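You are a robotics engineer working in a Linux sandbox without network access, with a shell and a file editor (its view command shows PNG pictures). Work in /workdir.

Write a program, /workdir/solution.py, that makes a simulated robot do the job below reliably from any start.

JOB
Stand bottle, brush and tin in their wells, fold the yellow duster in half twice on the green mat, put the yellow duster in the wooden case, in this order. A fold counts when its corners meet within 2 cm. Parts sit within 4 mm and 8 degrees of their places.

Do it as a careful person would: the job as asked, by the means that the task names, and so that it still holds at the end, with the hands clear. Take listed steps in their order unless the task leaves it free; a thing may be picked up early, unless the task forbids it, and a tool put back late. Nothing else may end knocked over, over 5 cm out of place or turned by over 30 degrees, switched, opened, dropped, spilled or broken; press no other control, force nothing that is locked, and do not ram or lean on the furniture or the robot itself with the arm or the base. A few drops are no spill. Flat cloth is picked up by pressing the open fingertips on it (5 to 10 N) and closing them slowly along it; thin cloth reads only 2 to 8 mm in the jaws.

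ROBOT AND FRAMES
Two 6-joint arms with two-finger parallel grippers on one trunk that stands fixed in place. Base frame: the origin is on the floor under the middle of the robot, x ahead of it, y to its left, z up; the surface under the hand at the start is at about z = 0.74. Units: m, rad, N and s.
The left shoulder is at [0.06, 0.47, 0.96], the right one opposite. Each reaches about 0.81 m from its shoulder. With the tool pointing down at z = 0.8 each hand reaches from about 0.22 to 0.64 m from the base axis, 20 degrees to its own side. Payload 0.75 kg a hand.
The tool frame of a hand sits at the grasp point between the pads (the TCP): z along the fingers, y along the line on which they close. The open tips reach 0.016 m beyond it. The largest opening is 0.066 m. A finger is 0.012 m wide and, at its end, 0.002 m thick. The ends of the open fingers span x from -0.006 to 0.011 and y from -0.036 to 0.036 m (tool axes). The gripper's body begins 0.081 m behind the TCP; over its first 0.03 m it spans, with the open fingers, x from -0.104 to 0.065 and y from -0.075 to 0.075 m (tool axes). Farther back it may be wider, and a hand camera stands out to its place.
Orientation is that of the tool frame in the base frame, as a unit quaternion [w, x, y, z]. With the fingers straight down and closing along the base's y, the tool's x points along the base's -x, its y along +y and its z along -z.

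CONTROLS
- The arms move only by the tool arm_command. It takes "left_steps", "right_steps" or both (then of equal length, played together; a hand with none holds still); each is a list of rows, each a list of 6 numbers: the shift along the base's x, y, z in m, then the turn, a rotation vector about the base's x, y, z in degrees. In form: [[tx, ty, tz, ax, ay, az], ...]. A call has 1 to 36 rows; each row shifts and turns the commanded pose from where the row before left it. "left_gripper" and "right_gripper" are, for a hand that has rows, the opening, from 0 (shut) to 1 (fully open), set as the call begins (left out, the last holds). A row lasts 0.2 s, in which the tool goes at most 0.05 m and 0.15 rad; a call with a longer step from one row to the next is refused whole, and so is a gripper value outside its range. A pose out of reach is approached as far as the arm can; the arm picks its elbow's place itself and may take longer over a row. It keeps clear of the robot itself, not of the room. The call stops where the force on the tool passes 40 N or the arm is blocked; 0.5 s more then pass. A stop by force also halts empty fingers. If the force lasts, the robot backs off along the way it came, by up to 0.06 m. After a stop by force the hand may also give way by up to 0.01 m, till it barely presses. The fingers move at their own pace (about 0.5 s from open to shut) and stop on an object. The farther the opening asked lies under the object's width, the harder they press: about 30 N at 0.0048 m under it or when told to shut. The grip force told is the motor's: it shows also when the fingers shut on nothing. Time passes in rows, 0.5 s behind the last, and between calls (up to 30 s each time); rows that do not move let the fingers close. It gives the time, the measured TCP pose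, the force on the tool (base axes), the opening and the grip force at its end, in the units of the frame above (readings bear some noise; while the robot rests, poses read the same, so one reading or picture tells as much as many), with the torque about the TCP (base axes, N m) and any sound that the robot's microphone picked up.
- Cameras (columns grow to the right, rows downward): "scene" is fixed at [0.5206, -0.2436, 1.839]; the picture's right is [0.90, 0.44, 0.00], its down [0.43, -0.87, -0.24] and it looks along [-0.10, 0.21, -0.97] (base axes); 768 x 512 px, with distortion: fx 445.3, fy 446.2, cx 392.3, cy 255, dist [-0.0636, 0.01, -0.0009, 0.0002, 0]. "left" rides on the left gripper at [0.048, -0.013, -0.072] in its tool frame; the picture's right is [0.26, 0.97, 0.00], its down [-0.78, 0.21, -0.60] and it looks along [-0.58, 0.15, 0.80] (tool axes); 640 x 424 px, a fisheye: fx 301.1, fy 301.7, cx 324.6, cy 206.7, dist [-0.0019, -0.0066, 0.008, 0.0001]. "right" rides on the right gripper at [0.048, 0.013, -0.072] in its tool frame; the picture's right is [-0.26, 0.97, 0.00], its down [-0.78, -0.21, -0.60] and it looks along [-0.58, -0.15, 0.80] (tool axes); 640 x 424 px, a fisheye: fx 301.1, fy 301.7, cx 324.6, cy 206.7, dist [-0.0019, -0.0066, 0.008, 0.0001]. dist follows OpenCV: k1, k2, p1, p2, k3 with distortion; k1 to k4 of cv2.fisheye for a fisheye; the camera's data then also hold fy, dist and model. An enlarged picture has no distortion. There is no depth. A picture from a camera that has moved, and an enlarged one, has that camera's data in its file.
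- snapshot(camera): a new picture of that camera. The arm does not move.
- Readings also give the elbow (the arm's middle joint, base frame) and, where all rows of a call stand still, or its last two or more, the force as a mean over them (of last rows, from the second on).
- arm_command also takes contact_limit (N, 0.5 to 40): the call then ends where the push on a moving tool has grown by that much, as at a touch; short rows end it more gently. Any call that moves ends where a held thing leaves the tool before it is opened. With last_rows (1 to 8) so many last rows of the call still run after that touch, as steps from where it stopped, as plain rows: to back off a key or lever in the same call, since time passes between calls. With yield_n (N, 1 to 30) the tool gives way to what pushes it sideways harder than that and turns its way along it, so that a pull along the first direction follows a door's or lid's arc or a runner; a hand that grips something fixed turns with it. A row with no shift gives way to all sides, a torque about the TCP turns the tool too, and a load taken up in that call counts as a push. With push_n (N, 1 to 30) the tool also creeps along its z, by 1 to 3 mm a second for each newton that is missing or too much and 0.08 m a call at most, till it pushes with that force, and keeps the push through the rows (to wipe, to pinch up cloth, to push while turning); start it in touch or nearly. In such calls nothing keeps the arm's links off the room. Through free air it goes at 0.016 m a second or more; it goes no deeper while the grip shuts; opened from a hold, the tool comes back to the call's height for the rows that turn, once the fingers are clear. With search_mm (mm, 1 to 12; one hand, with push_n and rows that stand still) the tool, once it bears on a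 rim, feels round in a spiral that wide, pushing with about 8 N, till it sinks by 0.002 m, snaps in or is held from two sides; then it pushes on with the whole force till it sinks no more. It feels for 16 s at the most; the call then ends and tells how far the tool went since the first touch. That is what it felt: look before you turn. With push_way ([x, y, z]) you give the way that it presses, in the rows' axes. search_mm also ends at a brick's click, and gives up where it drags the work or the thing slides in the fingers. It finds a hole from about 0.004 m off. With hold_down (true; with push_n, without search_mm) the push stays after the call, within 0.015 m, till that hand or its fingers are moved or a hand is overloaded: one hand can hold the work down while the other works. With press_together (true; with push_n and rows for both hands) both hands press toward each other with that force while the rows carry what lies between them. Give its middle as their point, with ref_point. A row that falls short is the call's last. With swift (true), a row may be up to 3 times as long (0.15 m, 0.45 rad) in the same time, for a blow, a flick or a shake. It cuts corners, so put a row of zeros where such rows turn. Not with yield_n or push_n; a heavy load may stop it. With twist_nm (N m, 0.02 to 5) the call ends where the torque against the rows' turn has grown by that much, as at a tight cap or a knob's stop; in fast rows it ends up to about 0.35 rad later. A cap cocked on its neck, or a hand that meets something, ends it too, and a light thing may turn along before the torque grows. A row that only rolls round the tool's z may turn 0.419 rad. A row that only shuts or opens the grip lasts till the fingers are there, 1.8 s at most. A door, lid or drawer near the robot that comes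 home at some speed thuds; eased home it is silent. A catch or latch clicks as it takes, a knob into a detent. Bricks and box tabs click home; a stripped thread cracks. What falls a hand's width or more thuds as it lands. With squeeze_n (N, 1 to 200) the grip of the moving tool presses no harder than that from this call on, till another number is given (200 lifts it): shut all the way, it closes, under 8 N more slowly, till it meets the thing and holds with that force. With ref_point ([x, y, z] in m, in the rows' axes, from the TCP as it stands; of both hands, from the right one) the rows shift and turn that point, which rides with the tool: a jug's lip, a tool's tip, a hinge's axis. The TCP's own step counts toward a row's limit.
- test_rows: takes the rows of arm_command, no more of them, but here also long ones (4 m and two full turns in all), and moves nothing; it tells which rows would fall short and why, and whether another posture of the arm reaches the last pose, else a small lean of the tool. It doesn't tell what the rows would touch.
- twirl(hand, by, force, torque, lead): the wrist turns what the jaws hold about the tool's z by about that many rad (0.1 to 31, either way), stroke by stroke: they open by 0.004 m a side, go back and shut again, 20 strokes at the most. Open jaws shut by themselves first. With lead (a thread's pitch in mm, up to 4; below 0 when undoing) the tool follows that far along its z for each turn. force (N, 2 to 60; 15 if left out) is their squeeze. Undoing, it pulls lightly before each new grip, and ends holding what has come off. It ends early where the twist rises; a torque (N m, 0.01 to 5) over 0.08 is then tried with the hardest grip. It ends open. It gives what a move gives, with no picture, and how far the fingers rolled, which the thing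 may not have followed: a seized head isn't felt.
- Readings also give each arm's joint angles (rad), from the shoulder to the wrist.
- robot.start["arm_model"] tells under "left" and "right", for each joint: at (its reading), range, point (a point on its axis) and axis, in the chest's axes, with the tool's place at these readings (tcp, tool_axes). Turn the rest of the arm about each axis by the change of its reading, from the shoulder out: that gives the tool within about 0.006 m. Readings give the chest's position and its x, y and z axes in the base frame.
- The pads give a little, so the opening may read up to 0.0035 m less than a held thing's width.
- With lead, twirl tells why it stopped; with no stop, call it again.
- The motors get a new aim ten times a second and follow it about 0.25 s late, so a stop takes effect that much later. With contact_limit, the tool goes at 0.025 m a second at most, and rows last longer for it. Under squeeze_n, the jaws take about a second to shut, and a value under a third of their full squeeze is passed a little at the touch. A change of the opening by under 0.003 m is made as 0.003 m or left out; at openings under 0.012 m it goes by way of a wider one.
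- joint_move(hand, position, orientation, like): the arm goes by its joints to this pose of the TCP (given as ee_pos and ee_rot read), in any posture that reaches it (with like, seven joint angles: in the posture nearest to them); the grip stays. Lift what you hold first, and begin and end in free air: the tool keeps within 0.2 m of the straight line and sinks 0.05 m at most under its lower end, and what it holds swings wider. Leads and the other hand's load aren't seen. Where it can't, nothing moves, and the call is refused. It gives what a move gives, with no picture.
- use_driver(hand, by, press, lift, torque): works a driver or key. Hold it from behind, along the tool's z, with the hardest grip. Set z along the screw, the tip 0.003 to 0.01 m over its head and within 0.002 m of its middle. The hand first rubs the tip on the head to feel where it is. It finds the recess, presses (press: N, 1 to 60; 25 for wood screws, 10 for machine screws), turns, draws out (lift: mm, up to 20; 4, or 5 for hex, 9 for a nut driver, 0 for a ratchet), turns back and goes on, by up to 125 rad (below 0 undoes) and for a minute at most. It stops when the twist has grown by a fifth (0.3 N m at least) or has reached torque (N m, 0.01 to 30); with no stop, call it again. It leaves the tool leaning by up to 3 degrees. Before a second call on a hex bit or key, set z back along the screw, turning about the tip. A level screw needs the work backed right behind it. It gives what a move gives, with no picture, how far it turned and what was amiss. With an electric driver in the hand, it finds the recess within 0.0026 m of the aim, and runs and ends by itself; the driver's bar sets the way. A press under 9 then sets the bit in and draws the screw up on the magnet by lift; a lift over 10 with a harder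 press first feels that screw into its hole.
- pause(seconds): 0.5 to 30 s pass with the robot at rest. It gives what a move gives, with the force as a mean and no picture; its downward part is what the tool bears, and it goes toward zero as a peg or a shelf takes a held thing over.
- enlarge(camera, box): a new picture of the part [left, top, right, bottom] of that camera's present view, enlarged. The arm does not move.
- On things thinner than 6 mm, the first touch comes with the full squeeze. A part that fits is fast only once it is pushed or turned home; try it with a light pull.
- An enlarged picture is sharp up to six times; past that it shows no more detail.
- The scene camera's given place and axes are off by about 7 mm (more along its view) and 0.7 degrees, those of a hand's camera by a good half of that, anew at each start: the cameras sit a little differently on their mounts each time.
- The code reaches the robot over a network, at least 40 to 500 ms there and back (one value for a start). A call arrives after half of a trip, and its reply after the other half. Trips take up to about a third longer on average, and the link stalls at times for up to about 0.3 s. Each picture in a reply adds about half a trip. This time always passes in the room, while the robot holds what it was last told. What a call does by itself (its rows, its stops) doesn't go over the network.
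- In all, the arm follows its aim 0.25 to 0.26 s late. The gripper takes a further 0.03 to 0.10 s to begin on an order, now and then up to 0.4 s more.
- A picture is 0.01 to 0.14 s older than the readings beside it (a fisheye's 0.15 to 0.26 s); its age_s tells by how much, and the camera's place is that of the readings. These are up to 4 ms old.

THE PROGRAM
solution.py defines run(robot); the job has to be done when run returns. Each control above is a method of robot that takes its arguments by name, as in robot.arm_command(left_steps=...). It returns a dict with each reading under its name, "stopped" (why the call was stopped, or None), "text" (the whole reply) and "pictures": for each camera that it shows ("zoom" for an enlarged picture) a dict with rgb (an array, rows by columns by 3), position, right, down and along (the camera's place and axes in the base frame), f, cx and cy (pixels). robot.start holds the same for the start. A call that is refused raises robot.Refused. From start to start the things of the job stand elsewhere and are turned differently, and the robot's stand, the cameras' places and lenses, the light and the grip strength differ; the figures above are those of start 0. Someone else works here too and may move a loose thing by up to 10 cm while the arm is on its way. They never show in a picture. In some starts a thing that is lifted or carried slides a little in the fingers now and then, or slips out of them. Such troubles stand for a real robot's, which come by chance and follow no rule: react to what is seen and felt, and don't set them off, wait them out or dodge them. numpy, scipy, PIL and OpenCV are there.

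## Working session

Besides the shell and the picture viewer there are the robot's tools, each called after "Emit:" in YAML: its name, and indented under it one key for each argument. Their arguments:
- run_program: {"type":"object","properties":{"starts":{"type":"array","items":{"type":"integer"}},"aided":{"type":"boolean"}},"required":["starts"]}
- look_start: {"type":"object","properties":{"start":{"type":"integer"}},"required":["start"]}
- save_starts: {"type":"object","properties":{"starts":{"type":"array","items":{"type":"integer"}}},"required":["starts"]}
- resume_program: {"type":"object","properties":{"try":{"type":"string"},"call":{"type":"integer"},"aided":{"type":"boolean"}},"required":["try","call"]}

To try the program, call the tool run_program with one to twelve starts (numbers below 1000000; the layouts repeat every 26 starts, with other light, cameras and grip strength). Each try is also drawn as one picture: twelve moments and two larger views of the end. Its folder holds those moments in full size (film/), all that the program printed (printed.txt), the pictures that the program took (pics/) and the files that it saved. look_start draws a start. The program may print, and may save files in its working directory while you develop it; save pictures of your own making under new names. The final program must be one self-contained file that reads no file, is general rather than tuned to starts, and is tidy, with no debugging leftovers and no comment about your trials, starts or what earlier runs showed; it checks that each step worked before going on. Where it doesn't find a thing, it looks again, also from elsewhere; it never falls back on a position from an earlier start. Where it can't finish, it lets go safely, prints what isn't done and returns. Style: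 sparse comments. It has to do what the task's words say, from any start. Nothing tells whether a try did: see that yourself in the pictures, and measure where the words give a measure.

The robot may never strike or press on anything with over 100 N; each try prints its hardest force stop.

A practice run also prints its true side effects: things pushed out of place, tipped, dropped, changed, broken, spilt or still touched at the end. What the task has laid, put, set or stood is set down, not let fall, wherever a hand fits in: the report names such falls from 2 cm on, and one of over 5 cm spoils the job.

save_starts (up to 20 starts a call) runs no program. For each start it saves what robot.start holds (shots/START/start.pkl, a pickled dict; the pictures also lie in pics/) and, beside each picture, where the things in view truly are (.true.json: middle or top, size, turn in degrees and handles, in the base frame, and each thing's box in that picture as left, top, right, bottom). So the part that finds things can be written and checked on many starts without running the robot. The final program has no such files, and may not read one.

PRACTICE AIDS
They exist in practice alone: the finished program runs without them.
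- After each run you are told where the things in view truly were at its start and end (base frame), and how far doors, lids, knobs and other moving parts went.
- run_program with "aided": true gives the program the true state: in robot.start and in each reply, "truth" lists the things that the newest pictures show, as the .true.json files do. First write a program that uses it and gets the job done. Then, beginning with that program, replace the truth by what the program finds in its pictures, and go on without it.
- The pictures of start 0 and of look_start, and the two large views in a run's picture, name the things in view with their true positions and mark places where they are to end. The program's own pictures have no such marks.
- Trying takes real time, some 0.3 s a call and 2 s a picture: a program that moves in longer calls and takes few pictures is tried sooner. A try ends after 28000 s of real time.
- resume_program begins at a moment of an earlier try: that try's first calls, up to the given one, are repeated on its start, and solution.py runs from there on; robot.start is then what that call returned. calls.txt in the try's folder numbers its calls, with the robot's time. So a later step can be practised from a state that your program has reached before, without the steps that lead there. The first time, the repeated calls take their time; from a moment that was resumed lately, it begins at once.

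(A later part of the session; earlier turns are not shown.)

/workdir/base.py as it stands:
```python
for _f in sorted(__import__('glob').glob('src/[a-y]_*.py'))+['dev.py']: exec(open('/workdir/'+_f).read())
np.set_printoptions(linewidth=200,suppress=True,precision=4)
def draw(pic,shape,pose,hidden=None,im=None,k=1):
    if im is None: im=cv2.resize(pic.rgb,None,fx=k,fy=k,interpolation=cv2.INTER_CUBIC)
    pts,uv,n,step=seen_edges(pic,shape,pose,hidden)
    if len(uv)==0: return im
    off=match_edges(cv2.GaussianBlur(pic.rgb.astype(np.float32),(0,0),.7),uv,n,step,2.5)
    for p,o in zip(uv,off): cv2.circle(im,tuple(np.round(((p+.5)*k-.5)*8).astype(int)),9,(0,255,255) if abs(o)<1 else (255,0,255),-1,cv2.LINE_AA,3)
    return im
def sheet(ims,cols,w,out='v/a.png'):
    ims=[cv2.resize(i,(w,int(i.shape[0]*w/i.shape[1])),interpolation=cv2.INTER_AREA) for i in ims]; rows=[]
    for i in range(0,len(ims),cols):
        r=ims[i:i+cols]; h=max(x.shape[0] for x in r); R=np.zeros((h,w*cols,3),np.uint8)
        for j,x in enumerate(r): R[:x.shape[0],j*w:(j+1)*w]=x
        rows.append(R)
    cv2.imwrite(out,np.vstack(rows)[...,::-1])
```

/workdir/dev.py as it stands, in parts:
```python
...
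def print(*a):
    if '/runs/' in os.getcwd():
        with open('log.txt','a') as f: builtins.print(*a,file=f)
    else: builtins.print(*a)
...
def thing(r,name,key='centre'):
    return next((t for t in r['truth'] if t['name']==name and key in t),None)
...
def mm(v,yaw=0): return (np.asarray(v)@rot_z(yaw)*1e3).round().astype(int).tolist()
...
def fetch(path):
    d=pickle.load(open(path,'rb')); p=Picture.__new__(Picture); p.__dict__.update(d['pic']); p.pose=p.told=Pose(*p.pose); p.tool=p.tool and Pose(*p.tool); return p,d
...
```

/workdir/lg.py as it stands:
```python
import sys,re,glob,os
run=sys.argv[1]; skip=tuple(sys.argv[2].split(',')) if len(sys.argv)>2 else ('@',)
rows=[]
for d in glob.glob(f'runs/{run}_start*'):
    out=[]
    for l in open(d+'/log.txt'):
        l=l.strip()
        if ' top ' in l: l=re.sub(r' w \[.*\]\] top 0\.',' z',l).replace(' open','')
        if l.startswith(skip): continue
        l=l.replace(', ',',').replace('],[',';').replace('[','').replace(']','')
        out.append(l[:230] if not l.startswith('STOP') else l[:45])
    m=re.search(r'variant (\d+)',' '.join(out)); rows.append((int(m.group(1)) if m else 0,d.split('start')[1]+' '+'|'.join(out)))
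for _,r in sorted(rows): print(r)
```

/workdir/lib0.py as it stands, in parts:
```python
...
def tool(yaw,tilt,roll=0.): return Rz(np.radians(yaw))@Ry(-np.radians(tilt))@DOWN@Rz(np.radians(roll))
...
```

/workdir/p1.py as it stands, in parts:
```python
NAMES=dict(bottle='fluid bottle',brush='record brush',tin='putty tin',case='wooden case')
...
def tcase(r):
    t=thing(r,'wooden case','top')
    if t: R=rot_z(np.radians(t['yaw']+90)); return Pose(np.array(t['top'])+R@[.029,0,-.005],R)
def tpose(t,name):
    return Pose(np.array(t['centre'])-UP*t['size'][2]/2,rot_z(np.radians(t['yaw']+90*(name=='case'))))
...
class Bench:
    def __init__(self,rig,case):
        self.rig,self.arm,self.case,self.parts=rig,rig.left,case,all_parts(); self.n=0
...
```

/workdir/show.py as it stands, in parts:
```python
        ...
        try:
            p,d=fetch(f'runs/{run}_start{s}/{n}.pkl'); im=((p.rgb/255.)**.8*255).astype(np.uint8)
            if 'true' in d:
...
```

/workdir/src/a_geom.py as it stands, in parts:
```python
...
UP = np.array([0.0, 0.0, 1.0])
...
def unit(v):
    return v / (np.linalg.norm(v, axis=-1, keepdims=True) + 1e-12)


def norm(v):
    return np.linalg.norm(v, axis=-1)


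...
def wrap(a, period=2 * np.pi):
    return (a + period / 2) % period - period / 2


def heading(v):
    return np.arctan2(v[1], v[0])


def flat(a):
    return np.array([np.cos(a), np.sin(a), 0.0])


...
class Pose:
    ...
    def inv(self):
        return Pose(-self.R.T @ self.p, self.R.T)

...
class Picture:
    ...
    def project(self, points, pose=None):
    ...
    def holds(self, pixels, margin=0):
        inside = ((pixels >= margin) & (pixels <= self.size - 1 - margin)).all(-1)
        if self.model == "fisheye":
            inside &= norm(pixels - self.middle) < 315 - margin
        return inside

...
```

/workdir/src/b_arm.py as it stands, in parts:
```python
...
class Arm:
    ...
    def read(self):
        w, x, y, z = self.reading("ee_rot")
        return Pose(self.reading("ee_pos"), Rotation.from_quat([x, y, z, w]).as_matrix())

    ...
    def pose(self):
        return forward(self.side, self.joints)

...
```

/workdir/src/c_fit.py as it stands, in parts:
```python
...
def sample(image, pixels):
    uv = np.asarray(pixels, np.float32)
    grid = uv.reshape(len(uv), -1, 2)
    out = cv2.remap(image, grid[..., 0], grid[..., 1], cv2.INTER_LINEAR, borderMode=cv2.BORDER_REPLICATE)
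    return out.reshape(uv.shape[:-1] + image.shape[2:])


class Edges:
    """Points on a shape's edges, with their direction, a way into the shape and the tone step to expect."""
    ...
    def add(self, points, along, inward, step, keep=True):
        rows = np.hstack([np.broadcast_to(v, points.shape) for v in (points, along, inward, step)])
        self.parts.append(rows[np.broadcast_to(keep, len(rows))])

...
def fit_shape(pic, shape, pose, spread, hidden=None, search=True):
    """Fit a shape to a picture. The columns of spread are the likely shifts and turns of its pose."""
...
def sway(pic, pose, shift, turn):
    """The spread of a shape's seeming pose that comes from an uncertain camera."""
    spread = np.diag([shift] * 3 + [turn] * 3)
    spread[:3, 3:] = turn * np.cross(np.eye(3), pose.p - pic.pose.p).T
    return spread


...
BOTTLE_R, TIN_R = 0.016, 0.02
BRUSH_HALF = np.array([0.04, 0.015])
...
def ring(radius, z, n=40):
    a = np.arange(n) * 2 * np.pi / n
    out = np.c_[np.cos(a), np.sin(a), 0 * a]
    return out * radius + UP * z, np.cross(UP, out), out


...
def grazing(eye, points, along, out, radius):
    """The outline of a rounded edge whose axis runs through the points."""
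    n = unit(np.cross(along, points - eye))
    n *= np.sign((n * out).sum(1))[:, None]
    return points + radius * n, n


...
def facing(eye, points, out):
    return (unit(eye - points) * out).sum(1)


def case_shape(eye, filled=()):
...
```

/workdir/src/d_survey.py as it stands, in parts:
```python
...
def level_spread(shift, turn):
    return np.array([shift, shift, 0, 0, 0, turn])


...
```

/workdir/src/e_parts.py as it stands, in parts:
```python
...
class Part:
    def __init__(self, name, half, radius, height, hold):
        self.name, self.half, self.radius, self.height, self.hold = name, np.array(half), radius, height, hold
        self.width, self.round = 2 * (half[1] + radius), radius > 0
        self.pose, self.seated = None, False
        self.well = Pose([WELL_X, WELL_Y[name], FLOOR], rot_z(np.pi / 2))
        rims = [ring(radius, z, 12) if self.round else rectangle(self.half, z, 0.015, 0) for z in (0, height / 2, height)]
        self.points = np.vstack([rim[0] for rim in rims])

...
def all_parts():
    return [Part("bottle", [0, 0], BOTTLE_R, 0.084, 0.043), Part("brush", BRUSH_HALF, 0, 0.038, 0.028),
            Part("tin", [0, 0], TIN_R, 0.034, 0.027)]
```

Emit:
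run_program:
  starts: [0,3,8,14,24]
  aided: true

```text
start 0: the program ran to its end; ended at 160 s after 93 calls; force stops 2, the hardest at 42 N; side effects: none; picture: runs/040_start0/film.png
truly, at the start (base frame, m): fluid bottle middle [0.514, 0.292, 0.782], turned -84.0 degrees; record brush middle [0.303, 0.301, 0.759], turned 68.0 degrees; putty tin middle [0.591, 0.306, 0.757], turned -131.0 degrees; yellow duster middle [0.525, -0.204, 0.74], its own corners [[0.407, -0.043, 0.741], [0.382, -0.331, 0.741], [0.634, -0.359, 0.741], [0.659, -0.071, 0.743]], 100% lying open; green mat top [0.435, -0.03, 0.74], turned 90.0 degrees; wooden case top [0.496, 0.11, 0.745], turned -90.0 degrees; wooden case middle [0.525, 0.11, 0.755], turned -90.0 degrees
truly, at the end (base frame, m): fluid bottle middle [0.542, 0.297, 0.782], turned -180.0 degrees; record brush middle [0.482, 0.125, 0.768], turned 90.0 degrees; putty tin middle [0.485, 0.048, 0.77], turned 35.0 degrees; yellow duster middle [0.525, -0.204, 0.74], its own corners [[0.407, -0.043, 0.741], [0.382, -0.331, 0.741], [0.634, -0.359, 0.741], [0.659, -0.071, 0.743]], 100% lying open; green mat top [0.435, -0.03, 0.74], turned 90.0 degrees; wooden case top [0.356, 0.121, 0.745], turned -90.0 degrees; switch spacer middle [0.475, -0.668, 0.807], turned -90.0 degrees; switch spacer middle [0.475, -0.732, 0.807], turned -90.0 degrees; green wafer middle [0.475, -0.7, 0.795], turned -90.0 degrees; switch spacer middle [0.475, -0.668, 0.783], turned -90.0 degrees; selector base middle [0.475, -0.7, 0.8], turned -90.0 degrees; scrap tray middle [0.49, -0.5, 0.752], turned -90.0 degrees; new wafer middle [0.45, -0.895, 0.765], turned -90.0 degrees

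start 3: the program ran to its end; ended at 158 s after 94 calls; force stops 0; side effects: none; picture: runs/040_start3/film.png
truly, at the start (base frame, m): fluid bottle middle [0.598, 0.371, 0.782], turned 158.0 degrees; record brush middle [0.685, 0.352, 0.759], turned 141.0 degrees; putty tin middle [0.308, 0.308, 0.757], turned 151.0 degrees; yellow duster middle [0.498, -0.175, 0.74], its own corners [[0.372, -0.02, 0.741], [0.362, -0.309, 0.741], [0.615, -0.323, 0.741], [0.625, -0.035, 0.743]], 100% lying open; green mat top [0.435, 0.02, 0.74], turned 90.0 degrees; wooden case top [0.496, 0.16, 0.745], turned -90.0 degrees
truly, at the end (base frame, m): fluid bottle middle [0.586, 0.274, 0.787], turned 118.0 degrees; record brush middle [0.664, 0.352, 0.759], turned 140.0 degrees; putty tin middle [0.587, 0.126, 0.77], turned -165.0 degrees; yellow duster middle [0.498, -0.175, 0.74], its own corners [[0.372, -0.02, 0.741], [0.362, -0.309, 0.741], [0.615, -0.323, 0.741], [0.625, -0.035, 0.743]], 100% lying open; green mat top [0.435, 0.02, 0.74], turned 90.0 degrees; wooden case top [0.459, 0.203, 0.745], turned -91.0 degrees; switch spacer middle [0.475, -0.682, 0.807], turned -90.0 degrees; switch spacer middle [0.475, -0.618, 0.807], turned -90.0 degrees; green wafer middle [0.475, -0.65, 0.795], turned -90.0 degrees; switch spacer middle [0.475, -0.618, 0.783], turned -90.0 degrees; selector base middle [0.475, -0.65, 0.8], turned -90.0 degrees; new wafer middle [0.45, -0.845, 0.765], turned -90.0 degrees; scrap tray middle [0.49, -0.45, 0.752], turned -90.0 degrees; scale plate middle [0.545, -0.845, 0.764], turned -90.0 degrees; parking board middle [0.55, -0.845, 0.751], turned -90.0 degrees

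start 8: the program ran to its end; ended at 112 s after 89 calls; force stops 0; side effects: none; picture: runs/040_start8/film.png
truly, at the start (base frame, m): fluid bottle middle [0.702, 0.256, 0.782], turned 22.0 degrees; record brush middle [0.578, 0.409, 0.759], turned -168.0 degrees; putty tin middle [0.467, 0.426, 0.757], turned 88.0 degrees; yellow duster middle [0.501, -0.119, 0.74], its own corners [[0.337, -0.006, 0.741], [0.408, -0.287, 0.741], [0.655, -0.23, 0.741], [0.584, 0.051, 0.743]], 100% lying open; green mat top [0.435, 0.07, 0.74], turned 90.0 degrees; wooden case top [0.496, 0.21, 0.745], turned -90.0 degrees; wooden case middle [0.525, 0.21, 0.755], turned -90.0 degrees
truly, at the end (base frame, m): fluid bottle middle [0.58, 0.315, 0.787], turned -16.0 degrees; record brush middle [0.576, 0.247, 0.779], turned 88.0 degrees; putty tin middle [0.576, 0.172, 0.762], turned -43.0 degrees; yellow duster middle [0.501, -0.119, 0.74], its own corners [[0.337, -0.006, 0.741], [0.408, -0.287, 0.741], [0.655, -0.23, 0.741], [0.584, 0.051, 0.743]], 100% lying open; green mat top [0.435, 0.07, 0.74], turned 90.0 degrees; wooden case top [0.452, 0.245, 0.745], turned -91.0 degrees; switch spacer middle [0.475, -0.632, 0.807], turned -90.0 degrees; green wafer middle [0.475, -0.6, 0.795], turned -90.0 degrees; selector base middle [0.475, -0.6, 0.8], turned -90.0 degrees; new wafer middle [0.45, -0.795, 0.765], turned -90.0 degrees; scale plate middle [0.545, -0.795, 0.764], turned -90.0 degrees; parking board middle [0.55, -0.795, 0.751], turned -90.0 degrees; scrap tray middle [0.49, -0.4, 0.752], turned -90.0 degrees

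start 14: the program ran to its end; ended at 171 s after 113 calls; force stops 0; side effects: none; picture: runs/040_start14/film.png
truly, at the start (base frame, m): fluid bottle middle [0.555, 0.272, 0.782], turned -86.0 degrees; record brush middle [0.319, 0.129, 0.759], turned -114.0 degrees; putty tin middle [0.406, 0.213, 0.757], turned -65.0 degrees; yellow duster middle [0.464, -0.269, 0.74], its own corners [[0.341, -0.111, 0.741], [0.325, -0.4, 0.741], [0.578, -0.42, 0.741], [0.594, -0.132, 0.743]], 100% lying open; green mat top [0.435, -0.08, 0.74], turned 90.0 degrees; wooden case top [0.496, 0.06, 0.745], turned -90.0 degrees; wooden case middle [0.525, 0.06, 0.755], turned -90.0 degrees
truly, at the end (base frame, m): fluid bottle middle [0.467, 0.13, 0.787], turned -107.0 degrees; record brush middle [0.467, 0.052, 0.772], turned -91.0 degrees; putty tin middle [0.465, -0.016, 0.762], turned -63.0 degrees; yellow duster middle [0.464, -0.269, 0.74], its own corners [[0.341, -0.111, 0.741], [0.325, -0.4, 0.741], [0.578, -0.42, 0.741], [0.594, -0.132, 0.743]], 100% lying open; green mat top [0.435, -0.08, 0.74], turned 90.0 degrees; wooden case top [0.34, 0.059, 0.745], turned -91.0 degrees; switch spacer middle [0.475, -0.718, 0.807], turned -90.0 degrees; green wafer middle [0.475, -0.75, 0.795], turned -90.0 degrees; switch spacer middle [0.475, -0.718, 0.783], turned -90.0 degrees; switch spacer middle [0.475, -0.782, 0.807], turned -90.0 degrees; selector base middle [0.475, -0.75, 0.8], turned -90.0 degrees; scrap tray middle [0.49, -0.55, 0.752], turned -90.0 degrees; new wafer middle [0.45, -0.945, 0.765], turned -90.0 degrees

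start 24: the program ran to its end; ended at 192 s after 127 calls; force stops 0; side effects: none; picture: runs/040_start24/film.png
truly, at the start (base frame, m): fluid bottle middle [0.459, 0.168, 0.782], turned -23.0 degrees; record brush middle [0.287, 0.098, 0.759], turned 39.0 degrees; putty tin middle [0.569, 0.225, 0.757], turned 11.0 degrees; yellow duster middle [0.531, -0.314, 0.74], its own corners [[0.424, -0.145, 0.741], [0.379, -0.431, 0.741], [0.629, -0.476, 0.741], [0.674, -0.19, 0.743]], 100% lying open; green mat top [0.435, -0.13, 0.74], turned 90.0 degrees; wooden case top [0.496, 0.01, 0.745], turned -90.0 degrees; wooden case middle [0.525, 0.01, 0.755], turned -90.0 degrees
truly, at the end (base frame, m): fluid bottle middle [0.452, 0.158, 0.787], turned -28.0 degrees; record brush middle [0.455, 0.087, 0.769], turned 89.0 degrees; putty tin middle [0.449, 0.014, 0.762], turned -31.0 degrees; yellow duster middle [0.531, -0.314, 0.74], its own corners [[0.424, -0.145, 0.741], [0.379, -0.431, 0.741], [0.629, -0.476, 0.741], [0.674, -0.19, 0.743]], 100% lying open; green mat top [0.435, -0.13, 0.74], turned 90.0 degrees; wooden case top [0.324, 0.088, 0.745], turned -91.0 degrees; switch spacer middle [0.475, -0.768, 0.807], turned -90.0 degrees; switch spacer middle [0.475, -0.768, 0.783], turned -90.0 degrees; green wafer middle [0.475, -0.8, 0.795], turned -90.0 degrees; switch spacer middle [0.475, -0.832, 0.807], turned -90.0 degrees; scrap tray middle [0.49, -0.6, 0.752], turned -90.0 degrees; selector base middle [0.475, -0.8, 0.8], turned -90.0 degrees
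```

```bash
cd /workdir; python3 lg.py 040
```

```text
0 work 380,120  0.59|slid -8,9 -1|bottle plan 1.50 1.44 tilt 0 -24 -46|shut w25.0 F30 2,6,0 0|STOP row 1 (left hand): the held thing left t|carried h0.04 w0.0|servo (-72,-97,5,0),(-72,-97,5,0),(-72,-97,5,0),(-72,-97,5,0) sank -4|in 72,97,-5 0|brush plan 1.39 0.76 tilt 0 -112 -91|shut w37.2 F30 1,-15,-4 90|carried h0.04 w37.2|servo (7,-1,-25,89),(4,-6,-15,90),(-1,-1,-18,90),(-1,1,-19,90) sank 6|in -1,2,59 92|tin plan 1.41 0.43 tilt -8 49 -136|STOP row 3 (left hand): the force on the tool|shut w33.1 F29 -4,21,3 89|carried h0.12 w32.9|STOP row 4 (left hand): the force on the tool|servo (14,-11,-32,92),(-5,-6,-17,93),(-1,-4,-16,92),(0,-4,-16,92) sank 1|in 3,-1,8 119
14 work 360,61 'brush' 0.62|brush plan 1.42 1.44 tilt 0 -114 0|shut w29.0 F33 1,1,1 0|carried h0.02 w29.0|slid 9,-2 -1|bottle plan 1.49 1.45 tilt 0 -26 -46|shut w30.6 F33 1,-2,1 1|carried h0.04 w30.6|servo (1,2,-33,0),(0,-2,-15,1),(0,-3,-15,1),(1,-2,-17,0) sank 19|in 0,1,0 0|brush plan 1.45 0.77 tilt 0 -4 -91|shut w29.0 F33 1,0,0 0|carried h0.12 w29.0|servo (8,-4,-15,1),(-12,8,-46,2),(0,-3,-16,2),(1,-1,-18,2) sank 8|in 0,-7,8 12|tin plan 1.41 0.16 tilt 16 -80 -76|shut w38.4 F33 1,3,0 0|carried h0.12 w38.4|servo (0,1,-22,0),(-2,-2,-30,0),(1,-2,-13,7),(-4,3,-24,6) sank 20|in 0,-1,0 0
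24 work 360,92 'bottle','brush' 0.6|bottle plan 1.50 1.49 tilt 0 -38 -30|shut w29.3 F23 1,-8,0 1|carried h0.02 w29.3|brush plan 1.39 1.45 tilt 0 -141 0|shut w29.0 F23 -1,-7,0 0|carried h0.02 w29.0|slid -7,-5 -1|bottle plan 1.50 1.45 tilt 0 -28 -46|shut w29.3 F23 1,-8,0 1|carried h0.04 w29.3|servo (6,7,-27,1),(1,2,-20,1),(-1,0,-18,1) sank 18|in 1,0,0 0|brush plan 1.44 0.77 tilt 0 1 -91|shut w29.3 F23 1,-2,0 0|carried h0.12 w29.0|servo (12,13,-19,1),(5,4,-15,2),(2,-1,-16,3),(1,0,-16,3) sank 3|in 5,-1,5 46|tin plan 1.49 0.32 tilt 8 -19 -61|MOVED low 53,-73,0|tin plan 1.49 0.13 tilt 24 -35 -76|shut w38.5 F22 3,-10,2 1|carried h0.08 w38.5|servo (13,10,-23,0),(-5,4,-28,1),(1,1,-21,1),(0,-1,-17,1) sank 14|in 0,0,0 0
3 work 500,201  0.64|slid -4,-7 -1|bottle plan 1.50 1.43 tilt 0 -7 -46|shut w30.4 F33 0,-2,1 0|carried h0.04 w30.4|servo (3,5,-24,0),(-3,-2,-24,0),(3,-2,-15,0),(-1,0,-20,0) sank 19|in 0,0,0 0|brush plan 0.76 0.61 tilt -16 141 89|shut w29.0 F33 -1,9,0 0|STOP row 5 (left hand): the held thing left t|carried h0.12 w0.0|servo (-71,-157,5,0),(-71,-157,5,0),(-71,-157,5,0),(-71,-157,5,0) sank -30|in 71,157,-5 0|tin plan 1.34 0.56 tilt 16 -104 -46|shut w38.3 F33 0,6,0 0|carried h0.04 w38.3|servo (0,-2,-1,2),(-8,-1,-39,1),(0,-2,-20,1),(1,-1,-21,1) sank 6|in 3,-3,8 36
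8 work 480,250  0.59|slid 1,-5 -1|bottle plan 1.36 1.38 tilt 32 -23 -61|shut w30.5 F29 0,-2,1 0|carried h0.04 w30.5|servo (0,-2,-27,0),(-2,-1,-20,0),(1,-1,-16,0),(-4,-1,-21,0) sank 18|in 1,-1,0 0|brush plan 1.47 0.74 tilt 0 12 -91|shut w29.0 F29 0,-2,0 0|carried h0.12 w29.0|servo (-6,0,-30,2),(-1,-2,-16,1),(0,-1,-16,1),(2,0,-16,1) sank 2|in -2,2,15 0|tin plan 1.50 0.41 tilt -8 -2 -136|shut w38.4 F28 -1,-1,0 0|carried h0.08 w38.3|servo (-1,-4,-15,1),(-5,3,-36,1),(1,-1,-7,1) sank 6|in -1,1,0 0
```

```bash
cd /workdir; cat > sp.py <<'E'
import sys,glob; exec(open('base.py').read())
run,cols,w=sys.argv[1],int(sys.argv[2]),int(sys.argv[3]); ims=[]
for a in sys.argv[4:]:
    s,n=a.split(':'); f=sorted(glob.glob(f'runs/{run}_start{s}/{n}.pkl'))
    if not f: continue
    p,d=fetch(f[-1]); im=((p.rgb/255.)**.8*255).astype(np.uint8); cv2.putText(im,s+os.path.basename(f[-1])[:-4],(5,20),0,.7,(255,255,255),2); ims.append(im)
sheet(ims,cols,w)
E
python3 sp.py 040 3 520 8:bottle*_low 8:bottle*_over3 8:bottle*_in 8:brush*_low 8:brush*_over3 8:brush*_down 14:tin*_low 14:tin*_over3 14:tin*_in 14:bottle*_low 14:bottle*_over0 14:brush*_over3
```

```text
(no output)
```

View /workdir/v/a.png

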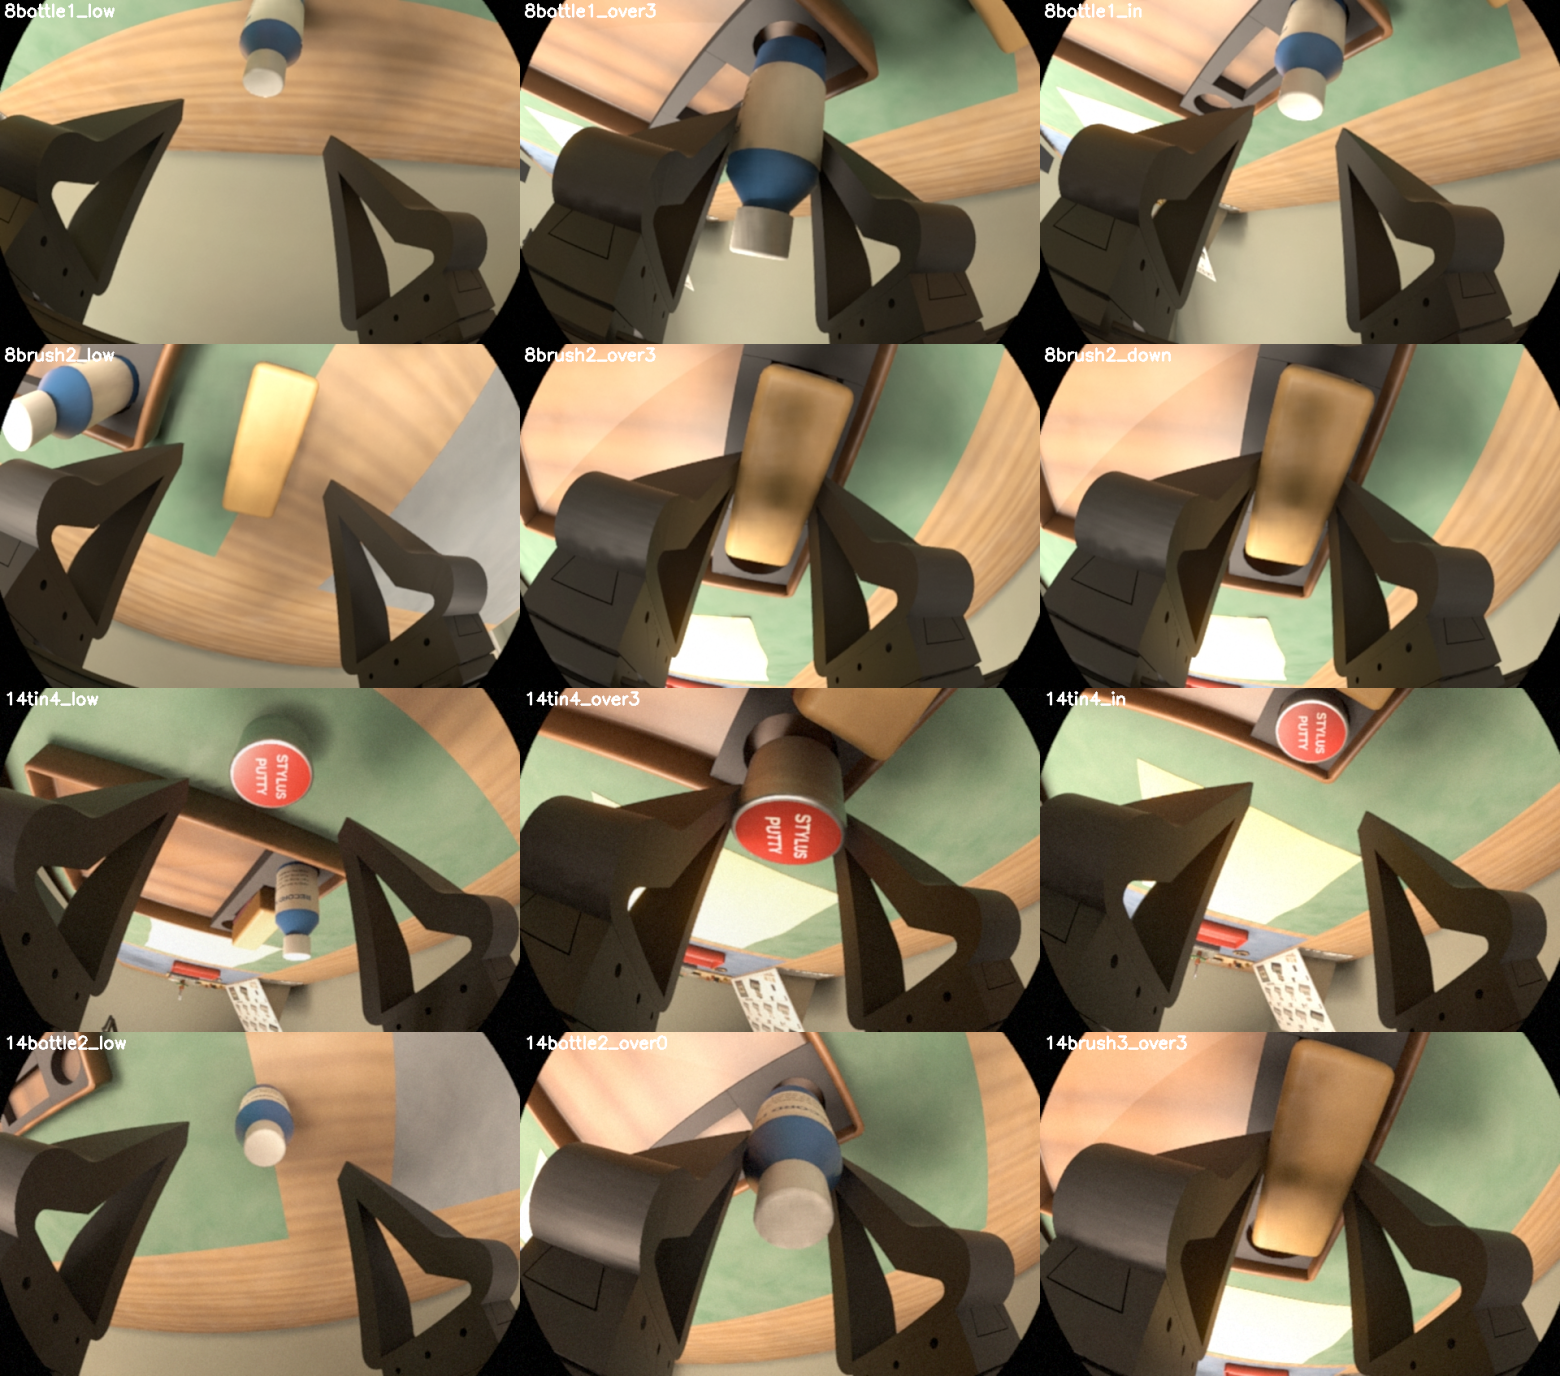

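```bash
cd /workdir; cat > t3.py <<'E'
exec(open('base.py').read()); exec(open('p1.py').read()); import glob
# unroll the seated bottle with the camera fixed by the case
ims=[]
for s,n in[(8,'bottle*_in'),(8,'brush*_low'),(14,'tin*_low'),(3,'bottle*_in'),(24,'tin*_in'),(14,'tin*_in')]:
    p,d=fetch(glob.glob(f'runs/040_start{s}/{n}.pkl')[-1]); r=dict(truth=d['truth']); c=tcase(r)
    if c is None: print('no case',s,n); continue
    f=fit_shape(p,lambda e:case_shape(e,['bottle']),c,sway(p,c,.005,.03),p.hidden); print(s,n,round(f.share,2),f.count,mm(f.pose.p-c.p))
    for name in('bottle','tin','brush'):
        t=thing(r,NAMES[name])
        if not t or t['tilt']>3: continue
        P=f.pose@c.inv()@tpose(t,name)
        if not p.holds(p.project(P@[0,0,.02]),20): continue
        if name=='brush':
            z,u=np.mgrid[-.045:.045:.00025,-.025:.025:.00025]; pts=P@np.stack([z,u,0*z+.038],-1)
        elif name=='tin':
            z,u=np.mgrid[-.045:.045:.00025,-.025:.025:.00025]; pts=P@np.stack([z,u,0*z+.034],-1)
        else:
            z,u=np.mgrid[.09:0:-.00025,-.025:.025:.00025]; a=unit((p.pose.p-P.p)*[1,1,0]); rad=np.interp(z,[.054,.068],[.016,.009]); pts=P.p+UP*z[...,None]+np.cross(UP,a)*u[...,None]+a*np.sqrt((rad**2-u**2).clip(0))[...,None]
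        im=sample(p.rgb,p.project(pts))[:360,:200].copy(); im[::40,:20]=(255,0,255); im[:,[20,40,100,160,180]]=im[:,[20,40,100,160,180]]//2; ims.append(im)
sheet(ims,7,200)
E
python3 t3.py
```

```text
8 bottle*_in 0.68 141 [-1, 1, 2]
8 brush*_low 0.36 20 [-2, 0, 0]
14 tin*_low 0.56 227 [1, 2, 1]
3 bottle*_in 0.57 66 [6, 0, 1]
24 tin*_in 0.37 79 [15, 0, 2]
14 tin*_in 0.51 75 [1, 1, 2]
```

View /workdir/v/a.png

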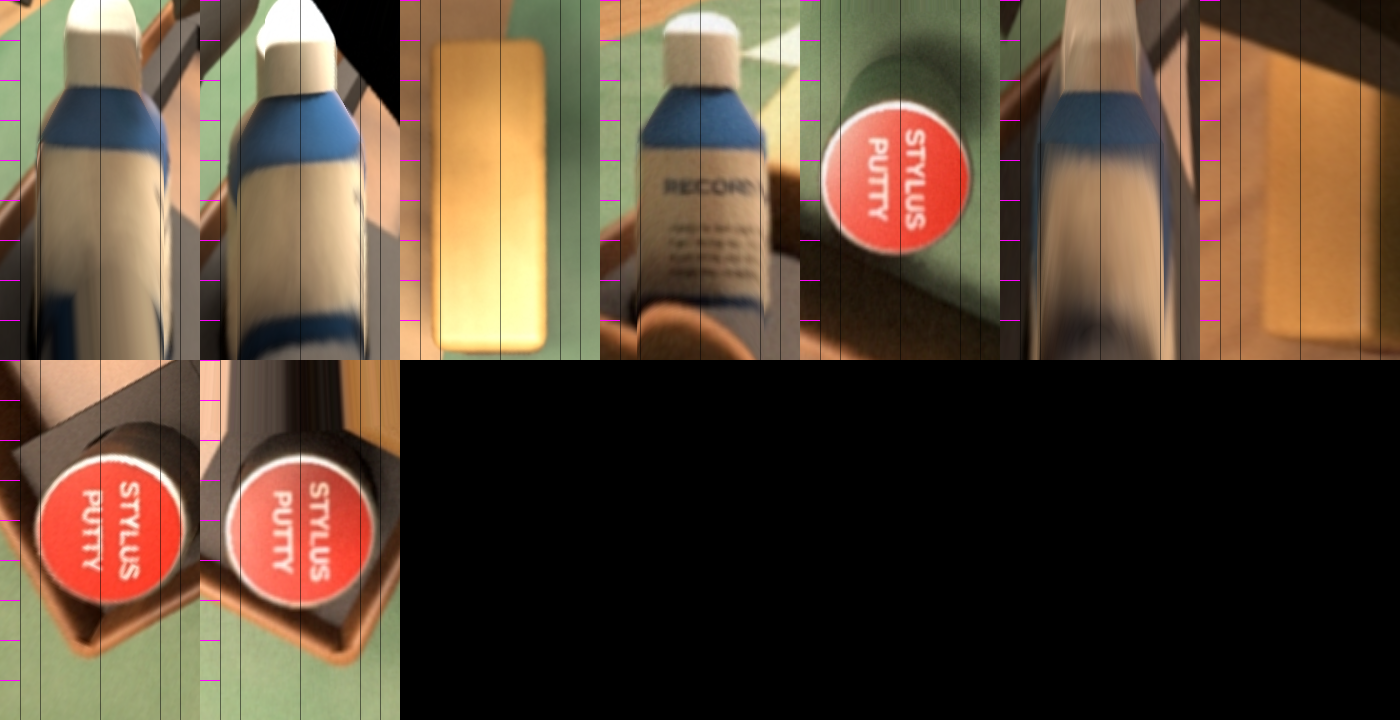

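```bash
cd /workdir; cat >> src/c_fit.py <<'E'


BLUE, RED, PALE_WOOD = np.array([-1.0, -1.0, 0]), np.array([1.6, -0.4, 0]), np.array([0.8, 3.0, 0.7])
LABEL, SHOULDER_Z, NECK_R, CAP_R, CAP_Z = (0.0135, 0.053), 0.057, 0.0085, 0.0095, (0.068, 0.0835)
LID_R, BRUSH_ROUND = 0.018, 0.003


def bottle_shape(eye):
    edges = Edges()

    def past_cap(points):
        line = points[:, None] + unit(eye - points)[:, None] * np.linspace(0.002, 0.05, 17)[:, None]
        return ~((norm(line[..., :2]) < CAP_R + 0.001) & (line[..., 2] > CAP_Z[0]) & (line[..., 2] < CAP_Z[1])).any(1)

    for z, inward in ((0.0005, UP), (LABEL[0], -UP), (LABEL[1], UP)):
        points, along, out = ring(BOTTLE_R, z, 56)
        edges.add(points, along, inward, BLUE, facing(eye, points, out) > 0.03)
    points, along, out = ring(BOTTLE_R, SHOULDER_Z, 56)
    slope = np.array([SHOULDER_Z - CAP_Z[0], NECK_R - BOTTLE_R])
    seen = (facing(eye, points, out) < 0) & (facing(eye, points, -slope[0] * out - slope[1] * UP) > 0)
    edges.add(points, along, -out, BLUE, seen & past_cap(points))
    points, along, out = ring(CAP_R, CAP_Z[0], 40)
    edges.add(points, along, -UP, BLUE, facing(eye, points, out) > 0.03)
    points, along, out = ring(CAP_R, CAP_Z[1], 40)
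    behind = points + (points - eye) * (CAP_Z[1] - SHOULDER_Z) / max(eye[2] - CAP_Z[1], 1e-3)
    edges.add(points, along, out, BLUE, (facing(eye, points, out) < 0) & (norm(behind[:, :2]) < BOTTLE_R - 0.001))
    for (r0, z0), (r1, z1) in [((BOTTLE_R, 0), (BOTTLE_R, LABEL[0])), ((BOTTLE_R, SHOULDER_Z), (NECK_R, CAP_Z[0]))]:
        cosine = (r0 + (r1 - r0) * (eye[2] - z0) / (z1 - z0)) / max(norm(eye[:2]), 1e-6)
        for side in (-1, 1) if abs(cosine) < 1 else ():
            out = flat(heading(eye) + side * np.arccos(cosine))
            points = np.linspace(out * r0 + UP * z0, out * r1 + UP * z1, 9)[1:-1]
            edges.add(points, unit(points[1] - points[0]), -out, BLUE, past_cap(points))
    return edges


def tin_shape(eye):
    edges = Edges()
    points, along, out = ring(LID_R, 0.034, 72)
    edges.add(points, along, -out, RED, eye[2] > 0.034)
    return edges


def brush_shape(eye):
    edges = Edges()
    middle, half = UP * 0.019, np.r_[BRUSH_HALF, 0.019] - BRUSH_ROUND
    for k in range(3):
        along, u, v = np.roll(np.eye(3), -k, 0)
        for a, b in ((u, v), (u, -v), (-u, v), (-u, -v)):
            points = middle + (a + b) * half + along * np.linspace(-half[k], half[k], int(half[k] / 0.001))[:, None]
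            outline, n = grazing(eye, points, along, a + b, BRUSH_ROUND)
            edges.add(outline, along, -n, PALE_WOOD, (n @ a > 0) & (n @ b > 0))
    return edges
E
python3 - <<'E'
s=open('src/e_parts.py').read()
s=s.replace('''    def __init__(self, name, half, radius, height, hold):
''','''    def __init__(self, name, shape, half, radius, height, hold):
        self.shape = shape
''').replace('"bottle", [0, 0]','"bottle", bottle_shape, [0, 0]').replace('"brush", BRUSH_HALF','"brush", brush_shape, BRUSH_HALF').replace('"tin", [0, 0]','"tin", tin_shape, [0, 0]')
open('src/e_parts.py','w').write(s)
E
cat > t4.py <<'E'
exec(open('base.py').read()); exec(open('p1.py').read()); import glob
PP={p.name:p for p in all_parts()}; ims=[]
for s in (0,3,8,14,24):
  row=[]
  for name in PP:
    for n in ('high','low','at'):
        f=sorted(glob.glob(f'runs/040_start{s}/{name}*_{n}.pkl'))[-1]; p,d=fetch(f); t=thing(dict(truth=d['truth']),NAMES[name])
        if not t or t['tilt']>3: continue
        P=tpose(t,name); sp=np.hstack([sway(p,P,.004,.02),np.diag(level_spread(.006,.1))])
        F=fit_shape(p,PP[name].shape,P,sp,p.hidden); e=(F.pose@[0,0,PP[name].hold])-(P@[0,0,PP[name].hold])
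        row.append('%s %.2f/%d %s l%.0f'%(name[:2]+n[0],F.share,F.count,mm(e,p.tool.yaw+np.pi),np.degrees(F.pose.lean))+(' y%.0f'%np.degrees(wrap(F.pose.yaw-P.yaw)) if name=='brush' else ''))
        if s in(0,8) or (s==24 and name!='tin' and 0):
            im=draw(p,PP[name].shape,F.pose,p.hidden,k=2); c=(p.project(F.pose@[0,0,.03])*2).astype(int); c=np.clip(c,[190,190],[1090,650]); ims.append(im[c[1]-190:c[1]+190,c[0]-190:c[0]+190])
  print(s,' | '.join(row).replace(', ',','))
sheet(ims,6,260)
E
python3 t4.py
```

```text
0 boh 0.55/62 [15,-5,2] l0 | bol 0.62/72 [13,-5,5] l0 | boa 0.39/46 [12,-5,6] l1 | brh 0.63/82 [2,14,0] l1 y2 | brl 0.81/98 [3,15,-1] l2 y-1 | tih 1.00/72 [0,-17,0] l1 | til 1.00/72 [-1,-16,2] l1
3 boh 0.45/50 [4,1,1] l0 | bol 0.55/58 [4,1,1] l0 | boa 0.50/51 [3,2,4] l1 | brh 0.79/77 [-6,0,-5] l0 y-0 | brl 0.74/58 [-10,-3,4] l0 y-1 | bra 0.99/74 [-4,0,-1] l0 y-0 | tih 0.00/0 [0,0,0] l0 | til 0.95/60 [-2,6,-1] l0 | tia 1.00/72 [-3,6,0] l0
8 boh 0.79/31 [-1,2,0] l0 | bol 0.58/38 [-5,2,3] l0 | boa 0.38/46 [1,3,0] l1 | brh 0.92/119 [-4,3,-5] l0 y0 | brl 0.90/117 [-3,3,-4] l1 y0 | bra 0.86/106 [-4,4,-3] l0 y0 | tih 1.00/72 [-4,1,-3] l0 | til 1.00/72 [-4,2,-2] l0 | tia 1.00/72 [-4,2,-2] l0
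14 boh 0.52/56 [-3,0,2] l0 | bol 0.42/45 [-2,1,2] l0 | boa 0.51/48 [-3,1,6] l0 | brh 0.62/58 [-2,0,-3] l0 y0 | brl 0.88/115 [-2,1,-1] l0 y1 | bra 0.88/113 [-2,1,0] l2 y1 | tih 0.54/39 [0,0,1] l0 | til 0.88/63 [0,1,0] l0 | tia 0.97/70 [-1,1,1] l0
24 boh 0.49/55 [9,8,1] l0 | bol 0.68/77 [8,8,1] l0 | boa 0.45/48 [8,9,2] l0 | brh 0.54/70 [10,0,-1] l1 y-1 | brl 0.90/117 [12,2,-2] l1 y0 | bra 0.66/82 [11,2,1] l1 y0 | tih 1.00/72 [9,12,0] l1 | til 1.00/72 [7,12,1] l1 | tia 0.83/53 [8,13,1] l0
```

View /workdir/v/a.png

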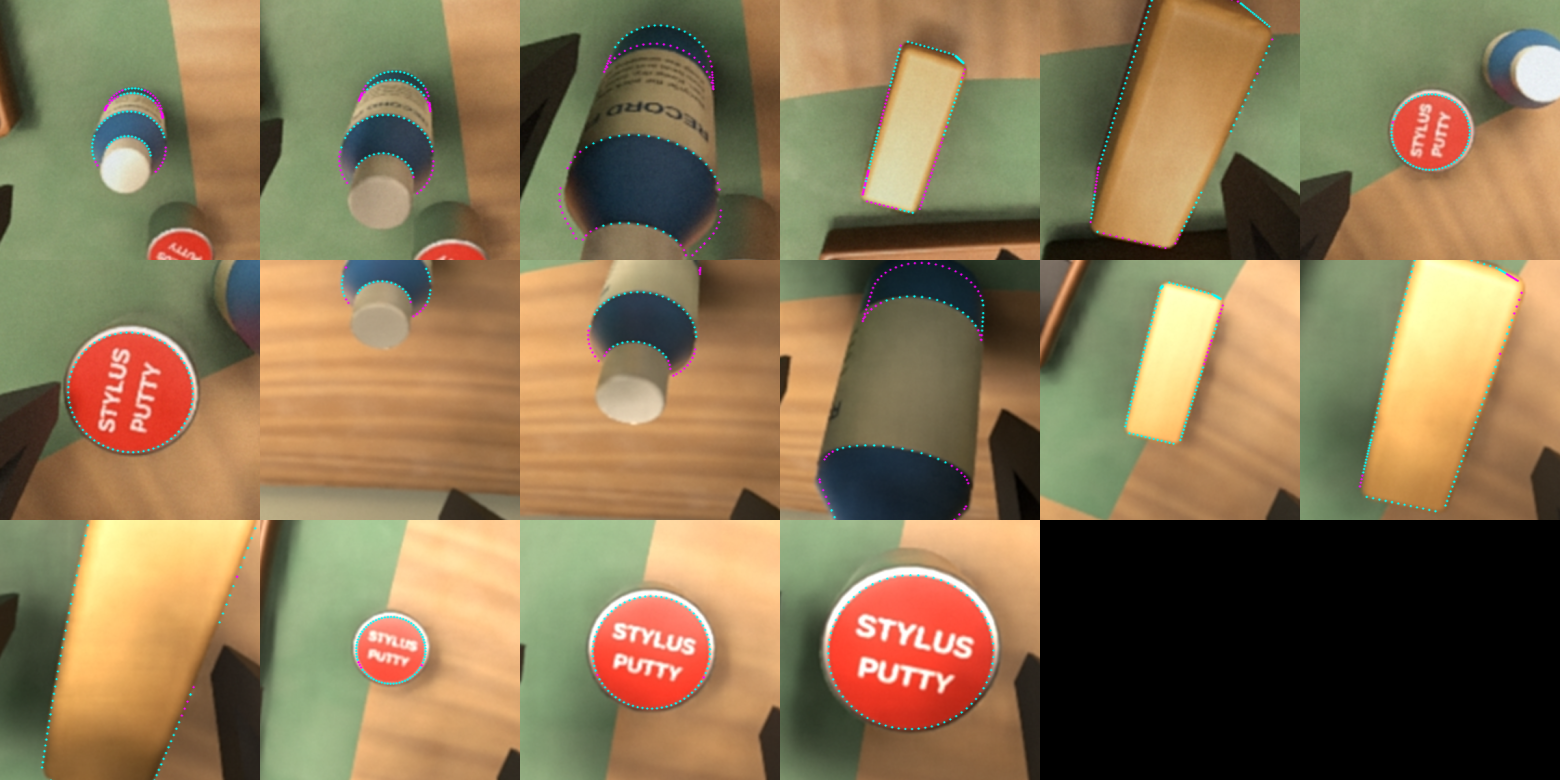

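```bash
cd /workdir; python3 - <<'E'
s=open('src/c_fit.py').read()
i=s.index("    for (r0, z0), (r1, z1) in [((BOTTLE_R, 0)"); j=s.index("    return edges",i)
s=s[:i]+s[j:]
open('src/c_fit.py','w').write(s)
E
cat > t5.py <<'E'
exec(open('base.py').read()); exec(open('p1.py').read()); import glob
PP={p.name:p for p in all_parts()}
def load_all(name,tags):
    out=[]
    for f in sum([glob.glob(f'runs/0{r}_start*/{name}*_{n}.pkl') for n in tags for r in(39,40)],[]):
        p,d=fetch(f); t=thing(dict(truth=d['truth']),NAMES[name])
        if not t or t['tilt']>3: continue
        P=tpose(t,name); F=fit_shape(p,PP[name].shape,P,np.hstack([sway(p,P,.004,.02),np.diag(level_spread(.006,.1))]),p.hidden)
        if F.share>.3: out.append([p,F.pose,P,f,d])
    return out
def score(D,name):
    tot=[]
    for x in D:
        F=fit_shape(x[0],PP[name].shape,x[1],np.r_[[.003]*3,[.02]*3],x[0].hidden,False); tot.append(F.count*(1.5-F.error) if F.count else 0); x.append(F)
    return np.mean(tot)
D=load_all('bottle',['low','at','over1','set']); print(len(D))
v=np.array([*LABEL,SHOULDER_Z,CAP_R,CAP_Z[0]])
def put(v):
    global LABEL,SHOULDER_Z,CAP_R,CAP_Z
    LABEL=tuple(v[:2]); SHOULDER_Z=v[2]; CAP_R=v[3]; CAP_Z=(v[4],.0835)
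best=score(D,'bottle')
for st in(.002,.001,.001,.0005,.0005):
    for i in range(5):
        for sg in(1,-1):
            w=v.copy(); w[i]+=sg*st*(.4 if i==3 else 1); put(w); sc=score(D,'bottle')
            if sc>best:
                best,v=sc,w
                for x in D: x[1]=x[-1].pose
                break
    print(st,v,best)
put(v); score(D,'bottle'); print('share',np.percentile([x[-1].share for x in D],[10,50,90]),'dz',np.percentile([x[-1].pose.p[2]-x[2].p[2] for x in D],[10,50,90]))
for name in('tin','brush'):
    D=load_all(name,['high','low','at']); print(name,[(n,np.percentile([(x[1].p-x[2].p)[2]*1e3 for x in D if n in x[3]],[20,50,80]).round(1)) for n in('high','low','_at')])
E
python3 t5.py
```

```text
23
0.002 [0.0155 0.053  0.055  0.0095 0.068 ] 62.196254926308846
0.001 [0.0165 0.052  0.056  0.0095 0.068 ] 73.2694954245048
0.001 [0.0155 0.052  0.055  0.0095 0.068 ] 73.78549773148352
0.0005 [0.016  0.052  0.0555 0.0095 0.068 ] 77.18031710669987
0.0005 [0.016  0.052  0.0555 0.0095 0.068 ] 77.18031710669987
share [0.5876 0.7326 0.8251] dz [0.0019 0.0032 0.004 ]
tin [('high', array([-1.7, -0.1,  0.6])), ('low', array([-1.2, -0.8,  1. ])), ('_at', array([-0.9, -0.2,  0.4]))]
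brush [('high', array([-5.8, -5.1, -2.5])), ('low', array([-3.5, -2. , -1.2])), ('_at', array([-2.2, -1.2, -0.6]))]
```

```bash
cd /workdir; python3 - <<'E'
s=open('src/c_fit.py').read()
s=s.replace("LABEL, SHOULDER_Z, NECK_R, CAP_R, CAP_Z = (0.0135, 0.053), 0.057, 0.0085, 0.0095, (0.068, 0.0835)","LABEL, SHOULDER_Z, NECK_R, CAP_R, CAP_Z = (0.0175, 0.0535), 0.057, 0.0085, 0.0096, (0.0695, 0.084)")
s=s.replace("((0.0005, UP), (LABEL[0], -UP), (LABEL[1], UP)):\n        points, along, out = ring(BOTTLE_R, z, 56)","((0.002, UP), (LABEL[0], -UP), (LABEL[1], UP)):\n        points, along, out = ring(BOTTLE_R + 0.0002, z, 56)")
s=s.replace("np.r_[BRUSH_HALF, 0.019] - BRUSH_ROUND","np.r_[BRUSH_HALF - [0.0006, 0.0003], 0.019] - BRUSH_ROUND")
open('src/c_fit.py','w').write(s)
s=open('t5.py').read(); s=s[:s.index("D=load_all('bottle'")]+"""
for name in('bottle','brush'):
    D=load_all(name,['high','low','at']); print(name,[(n,np.percentile([(x[1].p-x[2].p)[2]*1e3 for x in D if n in x[3]],[20,50,80]).round(1)) for n in('high','low','_at')])
    score(D,name); print(np.percentile([x[-1].share for x in D],[10,50,90]))
for name in PP:
  for f in sorted(glob.glob(f'runs/040_start*/{name}*_over[13].pkl')):
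    p,d=fetch(f); r=dict(truth=d['truth']); t=thing(r,NAMES[name]); c=tcase(r)
    if not t or not c or t['tilt']>8: continue
    P=tpose(t,name); part=PP[name]
    if norm(P.p-p.tool.p)>.08: continue
    F=fit_shape(p,part.shape,P,np.hstack([sway(p,P,.008,.02),np.diag([0,0,0,.03,.03,.03])]),p.hidden); hid=p.hidden.copy()
    def cover(Q,pt): cv2.fillConvexPoly(hid,cv2.convexHull(p.project(Q@(pt.points*1.1)).astype(np.int32)),255)
    cover(F.pose,part); filled=list(PP)[:list(PP).index(name)]; c2=F.pose@P.inv()@c
    for n in filled: cover(c2@PP[n].well,PP[n])
    C=fit_shape(p,lambda e:case_shape(e,filled),c2,sway(p,c2,.004,.02),hid); rel=C.pose.inv()@F.pose; tr=c.inv()@P
    cov=np.linalg.inv(C.info+np.diag([1e4]*3+[1e3]*3)); J=np.c_[np.eye(3),-np.cross(np.eye(3),F.pose.p-C.pose.p)]
    print(f[14:-4],'%.2f %.2f/%d'%(F.share,C.share,C.count),mm(rel.p-tr.p),'lean %.1f/%d'%(np.degrees(rel.lean),t['tilt']),'yaw %.1f %.1f'%(np.degrees(rel.yaw),np.degrees(tr.yaw)) if name=='brush' else '')
"""
open('t5.py','w').write(s)
E
python3 t5.py
```

```text
bottle [('high', array([-0. ,  1. ,  1.3])), ('low', array([0.6, 1.1, 1.6])), ('_at', array([1.3, 1.5, 2.3]))]
[0.5121 0.6651 0.7883]
brush [('high', array([-2.9, -2.2, -0.3])), ('low', array([-1.7, -0.5,  0.6])), ('_at', array([-1. , -0.1,  0.7]))]
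[0.665  0.8968 0.9776]
14/bottle2_over1 0.69 0.55/26 [-2, 0, 2] lean 0.2/1 
14/bottle2_over3 0.71 0.44/21 [-1, 0, -1] lean 0.2/0 
24/bottle3_over1 0.84 0.00/0 [0, 0, 0] lean 0.0/1 
3/bottle1_over1 0.85 0.55/31 [-2, -1, 0] lean 0.3/0 
3/bottle1_over3 0.86 0.63/32 [-3, -1, 4] lean 0.5/0 
8/bottle1_over1 0.77 0.97/66 [-2, 0, -1] lean 0.6/0 
8/bottle1_over3 0.77 0.91/64 [-2, 0, -1] lean 0.6/0 
14/brush3_over1 0.97 0.60/18 [0, 0, 0] lean 0.1/2 yaw -88.7 -89.0
14/brush3_over3 0.68 1.00/24 [-2, 1, 3] lean 0.3/2 yaw -89.8 -90.0
24/brush4_over1 0.80 0.96/71 [-3, -1, 0] lean 0.9/2 yaw 89.3 89.0
24/brush4_over3 0.86 0.95/52 [-3, 2, 0] lean 0.6/3 yaw 89.6 89.0
8/brush2_over1 0.82 0.96/53 [-4, 1, 0] lean 0.7/1 yaw 88.6 88.0
8/brush2_over3 0.90 0.91/52 [-1, 1, 0] lean 0.2/1 yaw 88.9 89.0
14/tin4_over1 1.00 0.75/33 [1, 0, -1] lean 0.1/0 
14/tin4_over3 0.88 0.81/38 [0, -3, -4] lean 0.2/6 
24/tin6_over1 0.96 0.88/52 [-1, 1, -1] lean 1.0/1 
24/tin6_over3 0.96 0.48/11 [-1, 0, 0] lean 0.1/1 
3/tin3_over1 0.87 0.77/57 [-1, 0, -1] lean 0.2/1 
3/tin3_over3 0.90 0.66/31 [-1, 0, -1] lean 0.1/1 
8/tin3_over1 0.62 0.63/45 [0, -1, -1] lean 0.2/1 
```

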